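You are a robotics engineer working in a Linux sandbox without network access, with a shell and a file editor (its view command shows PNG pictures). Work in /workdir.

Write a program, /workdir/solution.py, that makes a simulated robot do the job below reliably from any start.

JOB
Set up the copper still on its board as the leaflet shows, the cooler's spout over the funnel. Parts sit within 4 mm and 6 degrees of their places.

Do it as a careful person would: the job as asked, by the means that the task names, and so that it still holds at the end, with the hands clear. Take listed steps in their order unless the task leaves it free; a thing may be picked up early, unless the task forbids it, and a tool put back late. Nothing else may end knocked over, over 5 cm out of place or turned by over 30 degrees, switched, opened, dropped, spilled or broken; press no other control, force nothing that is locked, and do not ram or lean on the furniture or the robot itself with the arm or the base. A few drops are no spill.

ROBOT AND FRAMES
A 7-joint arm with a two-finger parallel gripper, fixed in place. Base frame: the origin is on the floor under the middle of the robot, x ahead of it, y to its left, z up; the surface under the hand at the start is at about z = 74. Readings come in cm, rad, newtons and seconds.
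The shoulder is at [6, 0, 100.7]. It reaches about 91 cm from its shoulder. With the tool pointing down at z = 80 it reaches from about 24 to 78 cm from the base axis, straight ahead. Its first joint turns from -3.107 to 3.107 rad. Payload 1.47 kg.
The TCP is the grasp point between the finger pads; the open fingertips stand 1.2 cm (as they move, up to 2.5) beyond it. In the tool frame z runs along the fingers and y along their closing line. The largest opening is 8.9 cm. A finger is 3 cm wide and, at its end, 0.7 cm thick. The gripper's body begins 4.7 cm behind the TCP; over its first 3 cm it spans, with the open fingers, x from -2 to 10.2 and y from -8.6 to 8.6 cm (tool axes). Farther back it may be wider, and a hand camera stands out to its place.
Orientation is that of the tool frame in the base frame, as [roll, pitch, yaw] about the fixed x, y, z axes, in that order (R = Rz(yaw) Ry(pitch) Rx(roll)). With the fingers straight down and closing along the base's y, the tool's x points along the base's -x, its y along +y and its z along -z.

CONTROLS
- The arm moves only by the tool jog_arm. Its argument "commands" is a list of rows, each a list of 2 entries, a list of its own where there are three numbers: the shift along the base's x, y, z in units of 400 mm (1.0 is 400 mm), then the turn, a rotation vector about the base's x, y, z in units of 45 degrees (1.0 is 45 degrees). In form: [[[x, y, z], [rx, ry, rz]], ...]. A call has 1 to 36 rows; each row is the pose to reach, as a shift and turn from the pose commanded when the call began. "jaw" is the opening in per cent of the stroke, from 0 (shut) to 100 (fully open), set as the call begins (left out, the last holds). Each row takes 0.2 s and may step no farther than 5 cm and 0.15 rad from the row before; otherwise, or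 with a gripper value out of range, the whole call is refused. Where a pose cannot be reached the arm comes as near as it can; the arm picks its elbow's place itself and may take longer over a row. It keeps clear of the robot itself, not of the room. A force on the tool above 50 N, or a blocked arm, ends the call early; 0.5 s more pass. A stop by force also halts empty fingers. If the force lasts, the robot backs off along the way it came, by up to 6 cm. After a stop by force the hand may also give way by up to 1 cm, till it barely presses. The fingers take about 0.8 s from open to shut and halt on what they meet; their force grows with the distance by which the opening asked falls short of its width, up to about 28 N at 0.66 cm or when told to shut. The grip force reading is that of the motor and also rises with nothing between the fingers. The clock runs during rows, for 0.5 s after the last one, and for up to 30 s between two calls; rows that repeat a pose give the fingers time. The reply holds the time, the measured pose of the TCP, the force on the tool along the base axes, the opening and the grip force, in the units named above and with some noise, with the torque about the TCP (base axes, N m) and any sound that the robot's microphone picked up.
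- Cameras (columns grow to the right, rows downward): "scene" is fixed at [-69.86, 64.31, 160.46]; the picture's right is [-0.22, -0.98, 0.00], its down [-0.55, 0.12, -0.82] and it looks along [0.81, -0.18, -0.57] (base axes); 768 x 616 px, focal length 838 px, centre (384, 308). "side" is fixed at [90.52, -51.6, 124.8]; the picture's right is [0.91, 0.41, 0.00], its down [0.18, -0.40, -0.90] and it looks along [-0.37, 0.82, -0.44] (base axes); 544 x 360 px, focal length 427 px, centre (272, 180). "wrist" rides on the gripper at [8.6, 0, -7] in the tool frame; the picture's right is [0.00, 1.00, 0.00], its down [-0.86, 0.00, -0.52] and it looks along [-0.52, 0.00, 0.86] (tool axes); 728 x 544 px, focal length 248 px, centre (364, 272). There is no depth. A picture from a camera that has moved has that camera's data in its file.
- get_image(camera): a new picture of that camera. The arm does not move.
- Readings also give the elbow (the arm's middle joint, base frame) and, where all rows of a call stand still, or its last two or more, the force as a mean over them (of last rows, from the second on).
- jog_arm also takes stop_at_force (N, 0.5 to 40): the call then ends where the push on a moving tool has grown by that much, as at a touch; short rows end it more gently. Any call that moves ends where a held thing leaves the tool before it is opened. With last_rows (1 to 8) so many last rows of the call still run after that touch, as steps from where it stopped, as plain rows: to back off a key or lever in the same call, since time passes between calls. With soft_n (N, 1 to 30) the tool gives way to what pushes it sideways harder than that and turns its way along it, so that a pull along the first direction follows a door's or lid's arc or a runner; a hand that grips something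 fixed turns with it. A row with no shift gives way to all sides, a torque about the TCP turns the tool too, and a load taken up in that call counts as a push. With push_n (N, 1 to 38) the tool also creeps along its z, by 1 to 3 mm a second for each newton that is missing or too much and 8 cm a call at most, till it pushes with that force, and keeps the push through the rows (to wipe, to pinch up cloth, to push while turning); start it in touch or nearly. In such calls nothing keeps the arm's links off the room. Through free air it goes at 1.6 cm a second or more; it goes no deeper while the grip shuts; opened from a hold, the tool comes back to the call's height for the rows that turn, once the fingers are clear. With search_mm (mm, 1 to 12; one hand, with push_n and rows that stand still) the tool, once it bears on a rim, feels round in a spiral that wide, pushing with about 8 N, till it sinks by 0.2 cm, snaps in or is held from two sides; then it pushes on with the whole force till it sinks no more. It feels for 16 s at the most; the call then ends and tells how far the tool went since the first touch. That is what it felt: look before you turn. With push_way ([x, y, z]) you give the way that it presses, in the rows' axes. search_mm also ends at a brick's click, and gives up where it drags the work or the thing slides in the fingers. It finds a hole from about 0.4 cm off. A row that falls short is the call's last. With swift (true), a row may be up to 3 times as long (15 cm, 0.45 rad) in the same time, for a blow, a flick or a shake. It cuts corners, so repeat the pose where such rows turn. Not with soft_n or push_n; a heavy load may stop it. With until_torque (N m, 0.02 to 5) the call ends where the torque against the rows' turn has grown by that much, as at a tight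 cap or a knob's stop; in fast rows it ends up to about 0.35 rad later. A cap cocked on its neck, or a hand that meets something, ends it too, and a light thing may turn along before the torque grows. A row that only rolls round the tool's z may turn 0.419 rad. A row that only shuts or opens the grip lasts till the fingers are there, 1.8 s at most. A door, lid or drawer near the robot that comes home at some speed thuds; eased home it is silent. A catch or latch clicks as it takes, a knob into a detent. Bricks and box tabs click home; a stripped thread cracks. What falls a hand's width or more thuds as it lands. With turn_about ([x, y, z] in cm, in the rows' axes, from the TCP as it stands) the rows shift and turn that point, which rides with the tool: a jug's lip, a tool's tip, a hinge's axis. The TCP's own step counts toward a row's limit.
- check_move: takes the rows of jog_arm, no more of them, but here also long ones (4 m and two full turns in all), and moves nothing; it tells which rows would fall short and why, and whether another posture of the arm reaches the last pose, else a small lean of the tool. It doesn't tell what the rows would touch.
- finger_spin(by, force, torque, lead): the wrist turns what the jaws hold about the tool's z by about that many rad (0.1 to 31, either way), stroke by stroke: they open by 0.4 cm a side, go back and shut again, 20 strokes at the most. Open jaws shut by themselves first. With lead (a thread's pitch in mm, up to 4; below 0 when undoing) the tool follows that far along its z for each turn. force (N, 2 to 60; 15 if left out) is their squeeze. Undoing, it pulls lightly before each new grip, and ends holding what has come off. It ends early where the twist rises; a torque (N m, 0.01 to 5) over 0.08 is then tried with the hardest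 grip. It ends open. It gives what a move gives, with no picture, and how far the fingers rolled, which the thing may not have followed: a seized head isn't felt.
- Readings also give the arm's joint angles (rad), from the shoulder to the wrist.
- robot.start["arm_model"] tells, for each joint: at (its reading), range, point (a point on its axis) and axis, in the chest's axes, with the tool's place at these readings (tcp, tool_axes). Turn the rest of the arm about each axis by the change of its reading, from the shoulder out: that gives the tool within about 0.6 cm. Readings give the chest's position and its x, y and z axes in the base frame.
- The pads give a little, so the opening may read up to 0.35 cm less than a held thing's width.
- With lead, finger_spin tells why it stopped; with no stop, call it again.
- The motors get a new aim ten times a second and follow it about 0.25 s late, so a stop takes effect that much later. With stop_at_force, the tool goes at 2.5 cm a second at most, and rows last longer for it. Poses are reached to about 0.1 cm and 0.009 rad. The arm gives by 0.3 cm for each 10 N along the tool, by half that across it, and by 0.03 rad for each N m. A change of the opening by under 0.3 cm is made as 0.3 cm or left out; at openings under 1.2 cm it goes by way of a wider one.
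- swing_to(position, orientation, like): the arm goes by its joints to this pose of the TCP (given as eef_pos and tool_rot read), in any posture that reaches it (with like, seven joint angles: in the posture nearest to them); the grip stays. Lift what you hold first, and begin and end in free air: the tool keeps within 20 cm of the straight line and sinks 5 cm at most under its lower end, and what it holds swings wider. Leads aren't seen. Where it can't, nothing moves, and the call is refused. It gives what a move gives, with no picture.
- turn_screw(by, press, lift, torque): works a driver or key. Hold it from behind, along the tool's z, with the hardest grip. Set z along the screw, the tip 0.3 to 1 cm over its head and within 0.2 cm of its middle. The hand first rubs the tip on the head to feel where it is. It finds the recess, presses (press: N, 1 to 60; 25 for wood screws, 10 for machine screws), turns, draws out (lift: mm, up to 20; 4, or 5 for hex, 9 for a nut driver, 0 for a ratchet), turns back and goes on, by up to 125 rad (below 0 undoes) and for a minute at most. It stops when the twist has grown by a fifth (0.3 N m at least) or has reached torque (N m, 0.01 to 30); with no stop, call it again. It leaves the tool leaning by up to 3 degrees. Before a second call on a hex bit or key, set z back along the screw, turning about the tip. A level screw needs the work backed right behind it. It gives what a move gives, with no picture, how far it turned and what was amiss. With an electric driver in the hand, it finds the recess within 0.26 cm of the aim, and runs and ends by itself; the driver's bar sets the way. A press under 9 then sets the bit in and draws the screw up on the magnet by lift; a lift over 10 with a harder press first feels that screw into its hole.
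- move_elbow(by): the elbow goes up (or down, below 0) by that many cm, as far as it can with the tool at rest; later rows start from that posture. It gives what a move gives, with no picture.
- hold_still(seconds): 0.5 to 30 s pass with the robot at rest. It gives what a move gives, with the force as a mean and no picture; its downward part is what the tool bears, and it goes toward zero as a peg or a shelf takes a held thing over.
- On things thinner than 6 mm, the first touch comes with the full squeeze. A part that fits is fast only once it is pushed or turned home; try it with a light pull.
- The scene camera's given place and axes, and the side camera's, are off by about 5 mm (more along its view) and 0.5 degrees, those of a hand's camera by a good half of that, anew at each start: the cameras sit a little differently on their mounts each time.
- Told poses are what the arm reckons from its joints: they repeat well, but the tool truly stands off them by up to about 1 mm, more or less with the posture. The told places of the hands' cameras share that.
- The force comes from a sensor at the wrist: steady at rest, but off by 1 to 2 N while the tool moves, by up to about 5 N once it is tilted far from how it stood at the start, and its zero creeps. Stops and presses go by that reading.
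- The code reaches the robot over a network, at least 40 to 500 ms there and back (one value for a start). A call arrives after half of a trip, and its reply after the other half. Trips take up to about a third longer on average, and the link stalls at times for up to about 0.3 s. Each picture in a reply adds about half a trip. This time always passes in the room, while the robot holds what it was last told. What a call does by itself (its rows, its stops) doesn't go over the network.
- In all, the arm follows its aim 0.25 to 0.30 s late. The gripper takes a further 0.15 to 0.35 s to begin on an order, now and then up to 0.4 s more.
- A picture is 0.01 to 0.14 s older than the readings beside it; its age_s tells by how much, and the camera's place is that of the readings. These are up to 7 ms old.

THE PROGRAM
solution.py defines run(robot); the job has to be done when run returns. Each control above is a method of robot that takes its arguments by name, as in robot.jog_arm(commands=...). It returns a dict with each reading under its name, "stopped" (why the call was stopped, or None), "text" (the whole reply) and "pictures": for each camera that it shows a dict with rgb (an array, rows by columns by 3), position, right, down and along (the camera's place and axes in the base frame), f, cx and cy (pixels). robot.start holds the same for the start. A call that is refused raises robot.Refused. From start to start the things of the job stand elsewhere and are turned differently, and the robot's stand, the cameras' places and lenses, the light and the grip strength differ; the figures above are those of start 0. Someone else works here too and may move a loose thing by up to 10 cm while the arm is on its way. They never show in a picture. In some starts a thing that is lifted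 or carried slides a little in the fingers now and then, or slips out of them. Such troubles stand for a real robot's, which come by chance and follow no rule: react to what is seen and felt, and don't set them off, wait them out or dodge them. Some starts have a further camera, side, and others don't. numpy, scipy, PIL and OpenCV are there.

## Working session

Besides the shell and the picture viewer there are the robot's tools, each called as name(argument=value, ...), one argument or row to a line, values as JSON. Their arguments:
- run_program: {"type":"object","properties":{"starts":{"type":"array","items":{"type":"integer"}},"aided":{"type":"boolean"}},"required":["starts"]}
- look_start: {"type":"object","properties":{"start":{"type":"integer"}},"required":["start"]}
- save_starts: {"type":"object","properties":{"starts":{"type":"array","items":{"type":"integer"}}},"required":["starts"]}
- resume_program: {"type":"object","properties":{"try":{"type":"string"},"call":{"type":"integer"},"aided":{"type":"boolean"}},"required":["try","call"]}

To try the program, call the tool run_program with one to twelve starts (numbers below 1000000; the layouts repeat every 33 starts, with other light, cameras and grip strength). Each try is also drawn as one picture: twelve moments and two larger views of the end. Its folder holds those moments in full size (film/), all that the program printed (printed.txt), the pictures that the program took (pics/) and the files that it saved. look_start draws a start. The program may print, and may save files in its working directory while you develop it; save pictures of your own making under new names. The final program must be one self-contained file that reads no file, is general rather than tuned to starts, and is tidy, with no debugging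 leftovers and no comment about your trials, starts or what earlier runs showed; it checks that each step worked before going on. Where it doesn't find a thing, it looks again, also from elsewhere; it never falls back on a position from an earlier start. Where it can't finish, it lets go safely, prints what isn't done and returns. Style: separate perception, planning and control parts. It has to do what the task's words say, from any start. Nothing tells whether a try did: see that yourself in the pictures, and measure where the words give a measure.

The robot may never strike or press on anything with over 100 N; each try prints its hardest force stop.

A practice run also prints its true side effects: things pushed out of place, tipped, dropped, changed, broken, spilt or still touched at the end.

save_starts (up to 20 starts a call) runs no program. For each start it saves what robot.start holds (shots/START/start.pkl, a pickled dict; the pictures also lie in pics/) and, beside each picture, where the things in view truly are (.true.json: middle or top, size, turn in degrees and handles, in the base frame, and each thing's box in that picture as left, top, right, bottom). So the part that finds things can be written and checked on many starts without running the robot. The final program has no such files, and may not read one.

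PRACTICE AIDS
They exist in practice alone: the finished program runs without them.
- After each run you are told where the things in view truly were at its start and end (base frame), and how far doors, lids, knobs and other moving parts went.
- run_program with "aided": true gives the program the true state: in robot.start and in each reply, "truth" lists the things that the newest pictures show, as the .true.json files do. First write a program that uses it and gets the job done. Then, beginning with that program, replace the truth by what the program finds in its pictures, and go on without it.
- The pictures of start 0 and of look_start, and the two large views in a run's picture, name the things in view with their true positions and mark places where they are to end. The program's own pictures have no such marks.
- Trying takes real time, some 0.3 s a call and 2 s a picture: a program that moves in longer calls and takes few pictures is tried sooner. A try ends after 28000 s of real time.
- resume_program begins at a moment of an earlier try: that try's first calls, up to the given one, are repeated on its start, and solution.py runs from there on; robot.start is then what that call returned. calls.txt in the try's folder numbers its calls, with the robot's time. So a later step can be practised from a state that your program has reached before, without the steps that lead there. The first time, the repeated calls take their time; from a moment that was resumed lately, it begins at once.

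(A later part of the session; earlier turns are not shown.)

run_program(
  starts=[112,113],
  aided=true,
)

```text
start 112: the program ran to its end; ended at 945 s after 296 calls; force stops 0; side effects: al flask broken; picture: runs/020_start112/film.png
truly, at the start (base frame, cm): still board middle [56.1, -24.7, 75.1], turned -93.0 degrees; spirit burner middle [41.8, -7.6, 76.1], turned -10.0 degrees; wick holder middle [31.8, -31.5, 75.7], turned -107.0 degrees; iron stand middle [61.0, 8.8, 77.9], turned 90.0 degrees; clay heat dish middle [37.0, 25.2, 75.0], turned -160.0 degrees; still pot middle [45.7, 7.2, 78.2], turned -81.0 degrees; herb column middle [29.5, -1.9, 76.9], turned -118.0 degrees; lavender basket middle [38.6, -24.0, 77.0], turned -106.0 degrees; onion helmet middle [41.1, -36.5, 77.7], turned 73.0 degrees; collecting flask middle [29.5, -40.4, 76.8], turned 54.0 degrees; enamel funnel middle [36.5, -15.2, 75.9], turned -12.0 degrees; cooler pedestal middle [63.5, -51.2, 78.6], turned 0.0 degrees; cooler bucket middle [41.2, -55.3, 78.3], turned -138.0 degrees; cooling coil middle [25.7, -55.7, 79.8], turned 175.0 degrees; swan neck pipe middle [42.2, -66.0, 80.1], turned 180.0 degrees; dial thermometer middle [31.4, -21.6, 75.7], turned 103.0 degrees
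truly, at the end (base frame, cm): still board middle [56.1, -24.7, 75.1], turned -93.0 degrees; spirit burner middle [40.8, -11.6, 76.1], turned 6.0 degrees; wick holder middle [34.2, -32.1, 75.7], turned -121.0 degrees; iron stand middle [61.0, 8.8, 77.9], turned 90.0 degrees; clay heat dish middle [37.0, 25.2, 75.0], turned -160.0 degrees; still pot middle [45.7, 7.2, 78.2], turned -81.0 degrees; herb column middle [40.0, -24.1, 76.9], turned 26.0 degrees; lavender basket middle [55.2, -29.5, 78.1], turned -65.0 degrees; onion helmet middle [40.0, -40.0, 77.7], turned -15.0 degrees; collecting flask middle [-646.7, 934.4, -6002.1], turned -74.0 degrees; enamel funnel middle [36.5, -15.2, 75.9], turned -12.0 degrees; cooler pedestal middle [63.5, -51.2, 78.6], turned 0.0 degrees; cooler bucket middle [41.2, -55.3, 78.3], turned -138.0 degrees; cooling coil middle [27.5, -52.9, 79.8], turned -179.0 degrees; swan neck pipe middle [43.6, -76.2, 75.1], turned 163.0 degrees; dial thermometer middle [47.8, -8.8, 75.7], turned 2.0 degrees
DROP thermometer h16 [pics 9-14 true [47.8, -8.4, 75.7] tilt 180; err [-2.3   1.39 -0.09] lean 88.2/180] NO PLAN 143s [call 39 pic 15]
funnel setback not where it was: the thermometer [call 41 pic 16]
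DROP funnel h-1 [pics 16-21 true [36.5, -15.2, 75.9] tilt 0; err [-0.1   0.04  0.  ] lean 0.0/0] 67s [call 53 pic 22]
aside wick [call 74 pic 29]
aside wick [call 91 pic 35]
DROP wick h9 [pics 23-28 true [34.1, -31.3, 75.1] tilt 90; err [-0.04  0.08 -0.01] lean 89.5/90] moved: err [-0.    0.12  0.02] lean 70.0/71 moved: err [-0.03  0.04  0.05] lean 0.0/0 224s [call 102 pic 38]
DROP basket h21 [pics 39-49 true [56.5, -33.1, 78.1] tilt 90; NOT FOUND] 187s [call 133 pic 50]
aside helmet [call 154 pic 57]
aside helmet [call 165 pic 60]
DROP helmet h18 [pics 51-56 true [55.8, -13.8, 78.7] tilt 125; err [ 0.02  0.02 -0.09] lean 122.8/125] moved: err [-0.06  0.09  0.05] lean 66.3/67 moved: err [-0.11  0.04  0.  ] lean 0.0/0 166s [call 176 pic 63]
DROP flask h9 [pics 64-74 true [-646.7, 934.4, -6002.1] tilt 140; NOT FOUND] 268s [call 209 pic 75]
DROP burner h9 [pics 76-78 true [41.7, -11.4, 76.1] tilt 0; err [ 0.    0.07 -0.  ] lean 0.0/0] 63s [call 224 pic 79]
aside column [call 245 pic 86]
DROP column h17 [pics 80-85 true [45.8, -14.8, 76.9] tilt 90; err [-0.07  0.06  0.  ] lean 89.9/90] moved: err [-0.02  0.05  0.  ] lean 0.0/0 143s [call 258 pic 89]
DROP coil h8 [pics 90-92 true [27.5, -52.9, 79.8] tilt 0; err [-0.03  0.13 -0.  ] lean 0.0/0] 54s [call 275 pic 93]
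DROP pipe h9 [pics 94-99 true [43.6, -76.2, 75.1] tilt 96; err [-0.08  0.16  0.07] lean 93.5/96 dyaw 0.2] NO PLAN 67s [call 296 pic 100]

start 113: the program ran to its end; ended at 667 s after 198 calls; force stops 0; side effects: al worm on the floor; picture: runs/020_start113/film.png
truly, at the start (base frame, cm): still board middle [60.4, 30.1, 75.1], turned -42.0 degrees; spirit burner middle [19.0, 34.3, 76.1], turned 156.0 degrees; wick holder middle [36.2, 42.2, 75.7], turned 147.0 degrees; iron stand middle [41.3, 61.5, 77.9], turned -72.0 degrees; clay heat dish middle [26.4, 51.6, 75.0], turned -81.0 degrees; still pot middle [30.9, 27.8, 78.2], turned 58.0 degrees; herb column middle [47.7, 20.6, 76.9], turned -138.0 degrees; lavender basket middle [59.9, 12.4, 77.0], turned 36.0 degrees; onion helmet middle [51.1, 3.5, 77.7], turned 43.0 degrees; collecting flask middle [65.0, 5.1, 76.8], turned -111.0 degrees; enamel funnel middle [58.4, -5.2, 75.9], turned 55.0 degrees; cooler pedestal middle [83.1, 9.9, 78.6], turned -165.0 degrees; cooler bucket middle [76.0, -1.7, 78.3], turned -42.0 degrees; cooling coil middle [70.4, -10.8, 79.8], turned -49.0 degrees; swan neck pipe middle [83.6, -9.7, 80.1], turned -135.0 degrees; dial thermometer middle [40.1, 13.2, 76.1], turned -45.0 degrees
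truly, at the end (base frame, cm): still board middle [60.4, 30.1, 75.1], turned -42.0 degrees; spirit burner middle [19.0, 34.3, 76.1], turned 156.0 degrees; wick holder middle [36.2, 42.2, 75.7], turned 147.0 degrees; iron stand middle [41.8, 57.1, 77.9], turned -65.0 degrees; clay heat dish middle [26.5, 50.3, 75.0], turned -80.0 degrees; still pot middle [38.4, 32.0, 78.2], turned 57.0 degrees; herb column middle [47.7, 20.6, 76.9], turned -138.0 degrees; lavender basket middle [57.9, 14.4, 77.0], turned 30.0 degrees; onion helmet middle [51.1, 3.5, 77.7], turned 43.0 degrees; collecting flask middle [65.1, 5.3, 76.8], turned -112.0 degrees; enamel funnel middle [52.0, 12.0, 75.9], turned 158.0 degrees; cooler pedestal middle [83.1, 9.9, 78.6], turned -165.0 degrees; cooler bucket middle [75.0, 9.0, 78.9], turned -36.0 degrees; cooling coil middle [78.2, -45.7, 5.8], turned -25.0 degrees; swan neck pipe middle [86.4, -8.9, 75.4], turned -137.0 degrees; dial thermometer middle [43.5, 22.0, 75.7], turned 5.0 degrees
aside funnel [call 39 pic 15]
DROP funnel h9 [pics 9-14 true [62.8, -3.1, 75.4] tilt 66; err [-0.02  0.02  0.07] lean 66.1/66] moved: err [-0.07 -0.    0.01] lean 0.0/0 145s [call 50 pic 18]
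DROP thermometer h12 [pics 19-24 true [43.5, 22.0, 75.7] tilt 180; err [-0.05 -0.07  0.08] lean 180.0/180] NO PLAN 90s [call 71 pic 25]
DROP coil h12 [pics 26-39 true [78.2, -45.7, 5.8] tilt 0; NOT FOUND] 235s [call 110 pic 40]
DROP pot h10 [pics 41-43 true [38.4, 32.0, 78.2] tilt 0; err [-0.02 -0.02 -0.01] lean 0.0/0] 47s [call 125 pic 44]
DROP dish h6 [pics 45-47 true [26.5, 50.3, 75.0] tilt 0; err [ 0.    0.02 -0.02] lean 0.0/0] 37s [call 141 pic 48]
DROP bucket h9 [pics 49-54 true [75.0, 9.0, 78.9] tilt 13; err [ 8.61  0.89 10.07] lean 24.6/13 dyaw -7.8] NO PLAN 186s [call 162 pic 55]
pedestal skipped [call 162 pic 55]
DROP stand h5 [pics 56-58 true [41.8, 57.1, 77.9] tilt 0; err [ 0.03 -0.02 -0.01] lean 0.0/0 dyaw -0.1] 73s [call 177 pic 59]
DROP basket h8 [pics 60-65 true [57.9, 14.4, 77.0] tilt 0; err [-0.08 -0.06 -0.  ] lean 0.0/0] 164s [call 198 pic 66]
pipe skipped [call 198 pic 66]
```

```bash
cd /workdir; ls; wc -l src/*; cat build.sh
```

```text
build.sh
dev
pics
runs
shots
solution.py
src
start0
   360 src/a_head.py
   241 src/b_shapes.py
   141 src/c_hand.py
   359 src/d_see.py
   352 src/e_find.py
   437 src/f_plan.py
   488 src/g_control.py
  2378 total
#!/bin/bash
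# usage: build.sh [extra dev files...]
cd /workdir; cat src/[a-z]_*.py "$@" > solution.py; python3 -m py_compile solution.py && rm -rf __pycache__
```

```bash
cd /workdir; cat src/a_head.py src/b_shapes.py
```

```text
"""Sets up the copper still on its board, in the order of the leaflet.

Lengths are in cm and angles in rad. A pose is a 4 x 4 matrix; a part's own frame has its
origin in the middle of its foot and z along its axis. The file has five sections: geometry,
the parts, perception, planning and control.
"""
from copy import copy
from dataclasses import dataclass, replace
from functools import cached_property

import cv2
import numpy as np
from scipy.ndimage import maximum_filter
from scipy.spatial.transform import Rotation

# ======================================================================================
# Geometry
# ======================================================================================

UP = np.array([0.0, 0.0, 1.0])
BENCH = 74.0


def rot_x(a):
    c, s = np.cos(a), np.sin(a)
    return np.array([[1, 0, 0], [0, c, -s], [0, s, c]])


def rot_y(a):
    c, s = np.cos(a), np.sin(a)
    return np.array([[c, 0, s], [0, 1, 0], [-s, 0, c]])


def rot_z(a):
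    c, s = np.cos(a), np.sin(a)
    return np.array([[c, -s, 0], [s, c, 0], [0, 0, 1]])


def rot_of(vector):
    return cv2.Rodrigues(np.asarray(vector, float))[0]


def vector_of(rotation):
    return Rotation.from_matrix(rotation).as_rotvec()


def pose(place=(0, 0, 0), rotation=None):
    result = np.eye(4)
    result[:3, 3] = place
    if rotation is not None:
        result[:3, :3] = rotation
    return result


def poses(places, rotations):
    result = np.tile(np.eye(4), (len(places), 1, 1))
    result[:, :3, 3], result[:, :3, :3] = places, rotations
    return result


def inverse(frame):
    back = frame[:3, :3].T
    return pose(-back @ frame[:3, 3], back)


def apply(frame, points):
    return np.asarray(points, float) @ frame[:3, :3].T + frame[:3, 3]


def apply_each(frames, points):
    """The same points in each of many frames."""
    return points @ frames[..., :3, :3].swapaxes(-1, -2) + frames[..., None, :3, 3]


def shifted(frames, by):
    result = np.array(frames) + np.zeros(np.shape(by)[:-1] + (1, 1))
    result[..., :3, 3] += by
    return result


def turned(frame, rotation, pivot):
    """The frame after a turn about a point, both given in the outer frame."""
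    return pose(pivot + rotation @ (frame[:3, 3] - pivot), rotation @ frame[:3, :3])


def unit(vectors):
    return vectors / np.maximum(np.linalg.norm(vectors, axis=-1, keepdims=True), 1e-9)


def wrap(angle, period=2 * np.pi):
    return (angle + period / 2) % period - period / 2


def heading(vector):
    return float(np.arctan2(vector[1], vector[0]))


def yaw_of(frame):
    return heading(frame[:3, 0])


def lean_of(frame):
    return float(np.arccos(np.clip(frame[2, 2], -1, 1)))


def is_tipped(frame):
    return lean_of(frame) > 0.5


def rotation_between(a, b):
    axis = np.cross(a, b)
    return rot_of(unit(axis) * np.arctan2(np.linalg.norm(axis), a @ b))


def spread(count):
    """Evenly spaced fractions strictly between 0 and 1."""
    count = max(1, int(round(count)))
    return (np.arange(count) + 0.5) / count


def grid(*axes):
    return np.stack(np.meshgrid(*axes, indexing='ij'), -1).reshape(-1, len(axes))


def steps(reach, step):
    count = int(round(reach / step))
    return np.arange(-count, count + 1) * step


def circle(radius, height, count):
    a = 2 * np.pi * spread(count)
    return np.c_[radius * np.cos(a), radius * np.sin(a), np.full(len(a), height)]


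def outline_of(places):
    return cv2.convexHull(np.float32(places[:, :2]))[:, 0]


def depth_in(outline, places):
    """For each place, how far it lies inside a convex outline."""
    sides = unit(np.roll(outline, -1, 0) - outline)
    offsets = places[:, None, :2] - outline
    return (sides[:, 0] * offsets[..., 1] - sides[:, 1] * offsets[..., 0]).min(1)


def along_outline(outline, spacing):
    corners = np.array(outline, float)
    return np.vstack([np.linspace(a, b, int(np.ceil(np.linalg.norm(b - a) / spacing)), endpoint=False)
                      for a, b in zip(corners, np.roll(corners, -1, 0))])


class Lathe:
    """A turned solid. Its profile runs up the outside and back down the inside.

    A profile point is (radius, height, colour of the face that follows[, 'edge']).
    """

    CELL = 0.02

    def __init__(self, profile, at=(0, 0, 0), outlined=True):
        self.rz = np.array([p[:2] for p in profile], float)
        self.colours = [p[2] for p in profile]
        self.creases = [p[:2] for p in profile if len(p) > 3]
        self.at = np.array(at, float)
        self.outlined = outlined
        self.steps = np.roll(self.rz, -1, 0) - self.rz
        self.normals = unit(self.steps[:, ::-1] * [1, -1])
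        raster = np.zeros((self.rz.max(0)[::-1] / self.CELL).astype(int) + 4, np.uint8)
        cv2.fillPoly(raster, [np.round((self.rz / self.CELL + [0, 1]) * 16).astype(np.int32)], 1, shift=4)
        outside, inside = (cv2.distanceTransform(r, cv2.DIST_L2, cv2.DIST_MASK_PRECISE) for r in (1 - raster, raster))
        self.raster = (outside - np.maximum(inside - 1, 0)) * self.CELL

    def distance(self, points):
        p = points - self.at
        col = (np.hypot(p[..., 0], p[..., 1]) / self.CELL + 0.5).astype(int)
        row = (p[..., 2] / self.CELL + 1.5).astype(int)
        rows, cols = self.raster.shape
        near_row, near_col = np.clip(row, 0, rows - 1), np.minimum(col, cols - 1)
        within = self.raster[near_row, near_col]
        return np.where(within < 0, within, np.hypot(within, self.CELL * np.hypot(row - near_row, col - near_col)))

    def edges(self, eye, spacing):
        points, tangents = [np.zeros((0, 3))], [np.zeros((0, 3))]
        for radius, height in self.creases:
            ring = circle(radius, height, max(8, 2 * np.pi * radius / spacing))
            points.append(ring)
            tangents.append(np.c_[-ring[:, 1], ring[:, 0], 0 * ring[:, 0]] / radius)
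        if self.outlined:
            p, t = self._contour(eye - self.at, spacing)
            points.append(p)
            tangents.append(t)
        return np.vstack(points) + self.at, np.vstack(tangents)

    def _contour(self, eye, spacing):
        """Where the line of sight grazes the rounded outside."""
        top = int(np.argmax(self.rz[:, 1]))
        faces = [i for i in range(top) if self.steps[i, 1] > 0.05]
        normals = self.normals[faces]
        ends = []
        for k, i in enumerate(faces):
            pair = []
            for j in (k - 1, k + 1):
                smooth = 0 <= j < len(faces) and abs(faces[j] - i) == 1 and normals[j] @ normals[k] > 0.85
                pair.append(unit(normals[j] + normals[k]) if smooth else normals[k])
            ends.append(pair)
        share = np.linspace(0, 1, 25)[None, :, None]
        ends = np.array(ends)
        normal = ends[:, :1] * (1 - share) + ends[:, 1:] * share
        r, z = np.moveaxis(self.rz[faces][:, None] + self.steps[faces][:, None] * share, -1, 0)
        cosine = (normal[..., 0] * r - normal[..., 1] * (eye[2] - z)) / (
            normal[..., 0] * max(np.hypot(eye[0], eye[1]), 1e-3))
        grazed = np.abs(cosine) < 1
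        points, tangents = [], []
        for side in (-1, 1):
            a = heading(eye) + side * np.arccos(np.clip(cosine, -1, 1))
            curve = np.stack([r * np.cos(a), r * np.sin(a), z], -1)
            length = np.linalg.norm(np.diff(curve, axis=1), axis=-1) * (grazed[:, 1:] & grazed[:, :-1])
            count = np.floor(np.cumsum(length) / spacing + 0.5)
            chosen = (np.diff(count, prepend=0) > 0).reshape(length.shape)
            outward = np.stack([normal[..., 0] * np.cos(a), normal[..., 0] * np.sin(a), normal[..., 1]], -1)
            points.append(curve[:, 1:][chosen])
            tangents.append(unit(np.cross(outward[:, 1:][chosen], points[-1] - eye)))
        return np.vstack(points), np.vstack(tangents)

    def skin(self, spacing):
        for start, step, normal, colour in zip(self.rz, self.steps, self.normals, self.colours):
            if colour:
                for share in spread(np.linalg.norm(step) / spacing):
                    radius, height = start + share * step
                    ring = circle(radius, height, max(3, 2 * np.pi * radius / spacing))
                    yield ring + self.at, ring * [1, 1, 0] / radius * normal[0] + UP * normal[1], colour


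class Tube:
    """A round tube along a line of points."""

    def __init__(self, line, radius, colour):
        self.line, self.radius, self.colour = np.array(line, float), radius, colour

    def distance(self, points):
        nearest = np.full(points.shape[:-1], np.inf)
        for start, step in zip(self.line, np.diff(self.line, axis=0)):
            share = np.clip((points - start) @ step / (step @ step), 0, 1)
            nearest = np.minimum(nearest, np.linalg.norm(points - start - share[..., None] * step, axis=-1))
        return nearest - self.radius

    def _axis(self, spacing):
        steps = np.diff(self.line, axis=0)
        run = np.r_[0, np.cumsum(np.linalg.norm(steps, axis=1))]
        at = spread(run[-1] / spacing) * run[-1]
        index = np.searchsorted(run, at) - 1
        along = unit(steps)[index]
        return self.line[index] + along * (at - run[index])[:, None], along

    def edges(self, eye, spacing):
        axis, along = self._axis(spacing)
        side = self.radius * unit(np.cross(along, axis - eye))
        return np.vstack([axis + side, axis - side]), np.vstack([along, along])

    def skin(self, spacing):
        axis, along = self._axis(spacing)
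        first = unit(np.cross(along, [0.01, 1, 0.01]))
        for normal in (first, -first, np.cross(along, first), -np.cross(along, first)):
            yield axis + self.radius * normal, normal, self.colour


class Block:
    """A box, given by two opposite corners and a turn about the origin.

    `edged` names the edges that show in a picture: 'all', 'top' or 'upright'.
    """

    def __init__(self, low, high, colour, edged='all', rotation=np.eye(3)):
        self.low, self.size = np.array(low, float), np.subtract(high, low)
        self.colour, self.edged, self.rotation = colour, edged, rotation

    def distance(self, points):
        beyond = np.abs(points @ self.rotation - self.low - self.size / 2) - self.size / 2
        return np.linalg.norm(np.maximum(beyond, 0), axis=-1) + np.minimum(beyond.max(-1), 0)

    def _point(self, shares):
        return (self.low + self.size * shares) @ self.rotation.T

    def edges(self, eye, spacing):
        points, tangents = [], []
        for axis in {'all': (0, 1, 2), 'top': (0, 1), 'upright': (2,)}[self.edged]:
            share = spread(self.size[axis] / spacing)
            for corner in ((0, 1), (1, 1)) if self.edged == 'top' else ((0, 0), (0, 1), (1, 0), (1, 1)):
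                points.append(self._point(np.insert(np.tile(np.array(corner, float), (len(share), 1)), axis, share, 1)))
                tangents.append(np.tile(self.rotation[:, axis], (len(share), 1)))
        return np.vstack(points), np.vstack(tangents)

    def skin(self, spacing):
        for axis in range(3):
            flat = grid(*[spread(self.size[k] / spacing) for k in range(3) if k != axis])
            for side in (0, 1):
                normal = self.rotation[:, axis] * (2 * side - 1)
                yield self._point(np.insert(flat, axis, side, 1)), np.tile(normal, (len(flat), 1)), self.colour


class Shape:
    """The solids of one thing, and what an eye sees of them."""

    def __init__(self, *solids):
        self.solids = solids
        self._skins = {}
        points = self.skin(0.5)[0]
        self.middle = (points.min(0) + points.max(0)) / 2
        self.size = float(np.linalg.norm(points - self.middle, axis=1).max()) + 0.2
        self.grain = max(float(np.sqrt(len(points) / 1600)), 0.24)

    def skin(self, spacing):
        """Points spread over the surface, with their normals and colour names."""
        if spacing not in self._skins:
            patches = [patch for solid in self.solids for patch in solid.skin(spacing)]
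            self._skins[spacing] = (np.vstack([p[0] for p in patches]), np.vstack([p[1] for p in patches]),
                                    np.concatenate([[p[2]] * len(p[0]) for p in patches]))
        return self._skins[spacing]

    def distance(self, points):
        return np.min([solid.distance(points) for solid in self.solids], axis=0)

    @cached_property
    def body_and_limbs(self):
        """The round solids and the others, as two shapes."""
        return [Shape(*[solid for solid in self.solids if isinstance(solid, Lathe) == kind]) for kind in (True, False)]

    def marks(self, frames):
        """Numbers that differ between two poses by about as far as the shape's points do."""
        return np.concatenate([apply_each(frames, self.middle[None])[..., 0, :],
                               0.6 * self.size * frames[..., :3, 0], 0.4 * self.size * frames[..., :3, 2]], axis=-1)

    def hides(self, points, eye, step=0.12):
        """For each point, whether the shape lies between it and the eye."""
        sight = unit(eye - points)
        closest = ((self.middle - points) * sight).sum(1)
        miss = np.linalg.norm(points + closest[:, None] * sight - self.middle, axis=1)
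        near = np.flatnonzero((miss < self.size) & (closest > -self.size))
        hidden = np.zeros(len(points), bool)
        if len(near):
            first = np.maximum(closest[near] - self.size, 0.1)
            run = first[:, None] + np.arange(0, 2 * self.size, max(step, self.size / 60))
            probes = points[near, None] + run[..., None] * sight[near, None]
            hidden[near] = (self.distance(probes) < -0.015).any(1)
        return hidden

    def outline(self, eye, spacing):
        """The visible edge points and their tangents."""
        found = [solid.edges(eye, spacing) for solid in self.solids]
        points, tangents = np.vstack([f[0] for f in found]), np.vstack([f[1] for f in found])
        seen = ~self.hides(points, eye)
        return points[seen], tangents[seen]

    def faces(self, eye, spacing):
        """The visible skin points and their colour names."""
        points, normals, colours = self.skin(spacing)
        facing = (normals * unit(eye - points)).sum(1)
        chosen = np.flatnonzero(facing > 0.1 + 0.9 * (np.arange(len(points)) * 0.618 % 1) ** 2)
        chosen = chosen[~self.hides(points[chosen], eye, 0.2)]
        return points[chosen], colours[chosen]


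# ======================================================================================
# The parts
# ======================================================================================

E = 'edge'
LEGS = np.radians([45, 135, 225, 315])


def board_ring(along, inner, outer):
    return Lathe([(inner - 0.15, 1.6, None), (outer, 1.6, None), (outer, 2.2, 'brass', E), (inner, 2.2, None, E)],
                 at=(along, 0, 0), outlined=False)


def rack_hole(along, radius):
    return Lathe([(0, 1.5, None), (radius, 1.5, None), (radius, 1.6, None, E), (0, 1.6, None)], at=(along, 0, 0), outlined=False)


SHAPES = {
    'board': Shape(Block((-20, -7.5, 0), (20, 7.5, 1.55), 'wood', 'top'),
                   board_ring(-12.5, 5.85, 6.2), board_ring(-12.5, 2.75, 3.1),
                   board_ring(7.0, 4.2, 4.58), board_ring(15.7, 2.75, 3.1)),
    'burner': Shape(Lathe([
        (0, 0, 'brass'), (2.5, 0, 'brass', E), (2.5, 2.5, 'brass'), (2.45, 2.75, 'brass'), (2.25, 3.05, 'brass'),
        (1.7, 3.45, 'brass'), (1.2, 3.65, 'brass'), (1.2, 4.2, 'brass', E), (0.9, 4.2, None, E), (0.7, 3.8, None),
        (0.7, 2.5, None), (0, 2.5, None)])),
    'wick': Shape(Lathe([
        (0, 0, 'brass'), (0.6, 0, 'brass', E), (0.6, 1.4, 'brass'), (1.1, 1.4, 'brass', E), (1.1, 2.4, 'brass', E),
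        (0.42, 2.6, 'cotton', E), (0.44, 3.42, 'cotton', E), (0, 3.5, None)])),
    'stand': Shape(
        Lathe([(4.88, 0, None, E), (5.6, 0, 'iron', E), (5.6, 0.6, 'iron', E), (4.88, 0.6, 'iron', E)], outlined=False),
        Lathe([(4.0, 7.2, None, E), (5.6, 7.2, 'iron', E), (5.6, 7.8, 'iron', E), (4.15, 7.8, 'iron', E), (4.0, 7.6, 'iron')],
              outlined=False),
        *[Block((4.92, -0.45, 0.6), (5.5, 0.45, 7.2), 'iron', 'upright', rot_z(a)) for a in LEGS]),
    'dish': Shape(Lathe([
        (0, 0, 'clay'), (3.9, 0, 'clay'), (3.9, 0.6, 'clay'), (5.6, 0.6, 'clay'), (5.8, 0.9, 'clay'), (5.8, 2.0, 'clay', E),
        (5.37, 2.0, 'clay', E), (4.7, 1.0, 'clay', E), (0, 1.0, None)])),
    'pot': Shape(Lathe([
        (0, 0, 'copper'), (4.2, 0, 'copper'), (5.27, 1.3, 'copper'), (5.8, 2.9, 'copper'), (5.8, 3.5, 'copper'), (5.6, 4.45, 'copper'),
        (4.6, 6.0, 'copper'), (2.9, 7.1, 'copper', E), (2.9, 8.4, 'copper', E), (2.65, 8.4, 'lining', E),
        (2.55, 6.9, 'lining'), (0, 6.9, None)])),
    'column': Shape(Lathe([
        (1.97, 0, 'copper'), (2.3, 0, 'copper', E), (2.5, 0.3, 'copper'), (2.5, 1.1, 'copper'), (2.9, 1.15, 'copper', E),
        (2.9, 5.8, 'copper', E), (2.65, 5.8, 'lining', E), (2.55, 1.65, 'lining'), (1.97, 1.65, 'lining')])),
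    'basket': Shape(Lathe([
        (0, 0, 'steel'), (2.45, 0, 'steel', E), (2.45, 2.65, 'lavender', E), (0.3, 2.65, 'steel'), (0.3, 4.55, 'steel'),
        (0.7, 4.6, 'steel', E), (0.7, 5.8, 'steel', E), (0.5, 6.0, 'steel', E), (0, 6.0, None)])),
    'helmet': Shape(Lathe([
        (0, 0, 'copper'), (2.35, 0, 'copper', E), (2.5, 0.3, 'copper'), (2.5, 1.1, 'copper'), (2.88, 1.1, 'copper'),
        (2.88, 1.65, 'copper'), (3.42, 2.5, 'copper'), (3.6, 3.25, 'copper'), (3.37, 4.1, 'copper'), (2.55, 5.05, 'copper'),
        (1.15, 5.9, 'copper', E), (1.15, 7.4, 'copper', E), (0.9, 7.4, 'lining', E), (0.72, 7.0, 'lining'),
        (0.72, 5.45, 'lining'), (0, 5.45, None)])),
    'flask': Shape(Lathe([
        (0, 0, 'glass'), (2.3, 0, 'glass'), (2.5, 0.3, 'glass'), (2.52, 0.8, 'lavender', E), (2.52, 2.2, 'glass', E),
        (2.4, 2.9, 'glass'), (1.2, 4.3, 'glass'), (1.2, 5.6, 'glass', E), (0.9, 5.6, 'glass', E), (0.9, 4.3, 'glass'),
        (0, 4.3, None)])),
    'funnel': Shape(Lathe([
        (0.4, 0, 'white'), (0.82, 0, 'white', E), (0.82, 1.5, None), (1.2, 1.5, 'white'), (2.2, 3.0, 'white', E), (2.2, 3.8, 'white', E),
        (1.88, 3.8, 'white', E), (1.88, 3.2, 'white'), (0.45, 1.55, None)])),
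    'pedestal': Shape(Lathe([
        (0, 0, 'beech'), (4.0, 0, 'beech', E), (4.0, 1.0, 'beech', E), (2.4, 1.8, 'beech'), (2.1, 2.2, 'beech'),
        (2.1, 7.0, 'beech'), (2.5, 7.4, 'beech'), (4.0, 8.1, 'beech', E), (4.0, 9.2, 'beech', E), (3.22, 9.2, 'beech', E),
        (2.92, 8.5, 'beech'), (0, 8.5, None)])),
    'bucket': Shape(
        Lathe([(0, 0, 'copper'), (2.8, 0, 'copper'), (2.8, 0.6, 'copper'), (3.96, 0.68, 'copper', E),
               (4.6, 8.6, 'copper', E), (4.28, 8.6, 'lining', E), (3.65, 1.0, 'lining'), (0, 1.0, None)]),
        Tube([(4.1, 0, 2.2), (8.2, 0, 2.15), (8.8, 0, 1.5), (8.75, 0, 0.5)], 0.35, 'brass')),
    'coil': Shape(
        Lathe([(0, 0, 'copper'), (3.55, 0, 'copper', E), (3.55, 0.4, 'copper', E), (0, 0.4, None)], outlined=False),
        Lathe([(2.25, 0.5, None), (3.0, 0.5, 'copper'), (3.0, 6.3, 'copper'), (2.25, 6.3, 'copper')], outlined=False),
        Lathe([(0, 6.3, None), (0.5, 6.3, 'copper'), (0.5, 9.2, None), (1.15, 9.7, 'brass', E), (1.15, 11.6, 'brass', E),
               (0.9, 11.6, 'brass', E), (0.72, 11.2, None), (0.72, 9.8, None), (0, 9.8, None)])),
    'pipe': Shape(
        Tube([(-8.7, 0, 8.87), (-3.5, 0, 10.6), (4.2, 0, 8.92), (8.7, 0, 6.45), (9.73, 0, 4.5), (9.75, 0, 1.7)], 0.6, 'copper'),
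        Lathe([(0, 5.8, None), (0.6, 5.8, None), (0.6, 7.0, None), (1.15, 7.0, 'brass'), (1.15, 7.3, 'brass', E), (1.0, 7.3, 'brass'), (1.0, 10.6, 'brass', E),
               (0.55, 10.6, None, E), (0.5, 9.0, None), (0, 9.0, None)], at=(-9.75, 0, 0)),
        Lathe([(0, 0, None), (0.6, 0, None), (0.6, 1.2, None), (1.15, 1.2, 'brass', E), (1.15, 1.65, 'brass', E), (0, 1.65, None)], at=(9.75, 0, 0), outlined=False)),
    'thermometer': Shape(Lathe([
        (0, 0, 'steel'), (0.38, 0, 'steel'), (0.38, 1.6, 'steel'), (0.75, 1.6, 'steel'), (0.75, 2.4, 'steel'),
        (1.6, 2.4, 'steel', E), (1.6, 3.5, 'steel', E), (1.42, 3.53, 'white', E), (0, 3.53, None)])),
    'cradle': Shape(Block((-8.1, -1.6, -0.4), (8.3, 1.6, 0.4), 'oak', 'top'),
                    Block((-11.4, -1.6, -0.4), (-8.1, 1.6, 7.0), 'oak'),
                    Block((8.3, -1.6, -0.4), (11.5, 1.6, 1.2), 'oak', 'top')),
    'rack': Shape(Block((-7.5, -2, 0), (7.5, 2, 1.6), 'oak', 'top'), rack_hole(-5, 0.7), rack_hole(0, 0.42), rack_hole(5, 0.9)),
    'leaflet': Shape(Block((-21.1, 0, -0.2), (21.1, 30.0, 0.1), 'paper', 'top', rot_x(np.radians(60.5)))),
}

# Mean and spread of log(red / green), log(blue / green) and log(brightness), less those of the bench.
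COLOURS = {
    'bench': ((0.0, 0.0, -0.1), (0.035, 0.035, 0.3)),
    'beech': ((0.25, -0.45, 0.38), (0.07, 0.08, 0.35)),
    'brass': ((0.25, -0.65, -0.4), (0.13, 0.28, 0.55)),
    'deep brass': ((0.5, -1.25, -1.05), (0.1, 0.27, 0.35)),
    'glinting brass': ((0.04, -0.22, 0.78), (0.05, 0.1, 0.22)),
    'clay': ((0.49, -0.37, 0.15), (0.07, 0.08, 0.3)),
    'copper': ((0.54, -0.45, -0.7), (0.2, 0.27, 0.55)),
    'cotton': ((0.08, -0.16, 0.35), (0.045, 0.08, 0.3)),
    'glass': ((-0.07, 0.1, -0.4), (0.08, 0.08, 0.35)),
    'iron': ((0.04, -0.01, -0.8), (0.05, 0.05, 0.28)),
    'lavender': ((0.13, 0.29, 0.0), (0.06, 0.1, 0.45)),
    'lining': ((0.28, -0.17, -0.95), (0.17, 0.14, 0.45)),
    'oak': ((0.4, -0.38, -0.15), (0.06, 0.09, 0.38)),
    'paper': ((0.04, -0.07, 0.7), (0.07, 0.09, 0.3)),
    'steel': ((0.0, 0.0, -0.3), (0.06, 0.06, 0.6)),
    'white': ((0.03, -0.05, 0.62), (0.06, 0.08, 0.35)),
    'wood': ((0.43, -0.37, -0.5), (0.07, 0.11, 0.3)),
}

SPINS = 24
PLACE_TOLERANCE = 0.4
TURN_TOLERANCE = np.radians(4.5)


@dataclass
class Grip:
    """Where a part is held: the pads, `width` apart, bear along the line `band` between them.

    `fold` tells how many turns about its axis leave the part the same, `spins` at how many it can be
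    taken, from `phase` on, and `rolls` how the hand may lean sideways. A band off the axis means that the fingers pinch a
    wall. With `deeper`, they go on by up to that much, until they touch.
    """
    width: float
    band: tuple
    fold: int = SPINS
    spins: int = SPINS
    phase: float = 0.0
    rolls: tuple = (0,)
    roll_axis: tuple = (1, 0, 0)
    deeper: float = 0.0

    @property
    def pinch(self):
        return self.band[0][1] != 0


def across(radius, low, high):
    return Grip(2 * radius, ((0, 0, low), (0, 0, high)))


@dataclass(eq=False)
class Step:
    """One step of the leaflet: `part` is lowered by `entry` into its place on `base`.

    `place` is given in the board's frame. `play` is how far the part can be off its base's axis.
    A step with a `spot` sets the part aside there instead.
    """
    part: str
    base: str
    place: tuple
    entry: float
    grip: Grip
    play: float = 0.0
    spot: np.ndarray = None

    @property
    def rise(self):
        """How high over its place the part is lined up."""
        return self.entry + 2.0

    @property
    def bases(self):
        return () if self.spot is not None else (self.base, 'coil') if self.part == 'pipe' else (self.base,)

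    def aside(self, spot):
        return replace(self, entry=1.5, spot=spot)


STILL, COOLER, RECEIVER = -12.5, 7.0, 15.7
STEPS = [
    Step('burner', 'board', (STILL, 0, 1.6), 0.6, across(2.5, 0.3, 2.5)),
    Step('wick', 'burner', (STILL, 0, 4.4), 1.4, across(1.1, 1.4, 2.4)),
    Step('stand', 'board', (STILL, 0, 1.6), 6.3, Grip(1.9, ((0, 4.65, 7.2), (0, 4.65, 7.8)), fold=4, spins=4, phase=LEGS[0], rolls=(-0.045,))),
    Step('dish', 'stand', (STILL, 0, 8.8), 0.6, Grip(1.15, ((0, 5.1, 0.88), (0, 5.62, 1.9)), rolls=(-0.47,), deeper=0.5)),
    Step('pot', 'dish', (STILL, 0, 9.8), 1.0, across(2.95, 7.1, 8.4), play=0.2),
    Step('column', 'pot', (STILL, 0, 17.0), 1.1, across(2.9, 1.2, 5.8)),
    Step('basket', 'column', (STILL, 0, 18.6), 4.2, across(0.7, 4.6, 5.8)),
    Step('helmet', 'column', (STILL, 0, 21.6), 3.0, across(1.15, 5.9, 7.4)),
    Step('flask', 'board', (RECEIVER, 0, 1.6), 0.6, across(1.2, 4.3, 5.6)),
    Step('funnel', 'flask', (RECEIVER, 0, 5.7), 1.5, across(2.2, 3.0, 3.8)),
    Step('pedestal', 'board', (COOLER, 0, 1.6), 0.6, across(4.0, 8.1, 9.2)),
    Step('bucket', 'pedestal', (COOLER, 0, 10.2), 0.6, Grip(0.7, ((0, 4.2, 6.0), (0, 4.4, 8.6)), fold=1, rolls=(-0.08,))),
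    Step('coil', 'bucket', (COOLER, 0, 11.3), 7.6, across(1.15, 9.7, 11.6)),
    Step('pipe', 'helmet', ((STILL + COOLER) / 2, 0, 21.7), 1.2,
         Grip(1.2, ((-2.6, 0, 10.4), (1.4, 0, 9.53)), fold=1, spins=1,
              rolls=tuple(np.radians([0, 15, -15, 30, -30, 45, -45, 66, -66, 78, -78])), roll_axis=(0.977, 0, -0.213))),
    Step('thermometer', 'pipe', (STILL, 0, 30.75), 1.6, across(1.6, 2.4, 3.5)),
]
STEP_OF = {step.part: step for step in STEPS}


def has_yaw(name):
    return name not in STEP_OF or STEP_OF[name].grip.fold < SPINS


def rests_of(name):
    """The poses in which a part can lie on a level top when it is not upright."""
    points = SHAPES[name].skin(0.25)[0]
    leans = np.radians(np.arange(-180 * has_yaw(name), 182, 2))
    ups = np.c_[0 * leans, np.sin(leans), np.cos(leans)]
    heights = -(points @ ups.T).min(0)
    found = []
    for shift in (0, -0.4, 0.4):
        weight_height = heights + ups @ (points.mean(0) + shift * UP)
        for index in np.flatnonzero(maximum_filter(-weight_height, 9, mode='mirror') == -weight_height):
            if all(abs(wrap(leans[index] - other)) > 0.2 for other in [0, *leans[found]]):
                found.append(index)
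    return [pose(heights[index] * UP, rot_x(leans[index])) for index in found]


def seat_of(step, things):
    """Where a part has to go, given where the things under it truly are."""
    if step.spot is not None:
        return step.spot
    seat = things['board'] @ pose(step.place)
    if step.part == 'pipe':
        head, foot = apply(things['helmet'], [0, 0, 7.4]), apply(things['coil'], [0, 0, 11.6])
        return pose(np.r_[(head + foot)[:2] / 2, seat[2, 3]], rot_z(heading(foot - head)))
    if step.base != 'board':
        socket = apply(things[step.base], np.subtract(step.place, STEP_OF[step.base].place))
        off = (socket - seat[:3, 3])[:2]
        seat[:2, 3] += unit(off) * max(0.0, np.linalg.norm(off) - step.play)
    return seat


def misfit(step, things):
    """How far a part is from its place, as a share of what is allowed."""
    if any(name not in things for name in (step.part, 'board', *step.bases)):
        return np.inf
    error = inverse(seat_of(step, things)) @ things[step.part]
    turn = abs(yaw_of(error)) if step.grip.fold == 1 else 0.0
    return max(np.linalg.norm(error[:3, 3]) / PLACE_TOLERANCE, max(lean_of(error), turn) / TURN_TOLERANCE)


def steps_left(things, lenient=()):
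    """The steps whose parts are not in place, or rest on parts that are not."""
    left = []
    for step in STEPS:
        if misfit(step, things) > 1 + (step.part in lenient) or any(other.part in step.bases for other in left):
            left.append(step)
    return left
```

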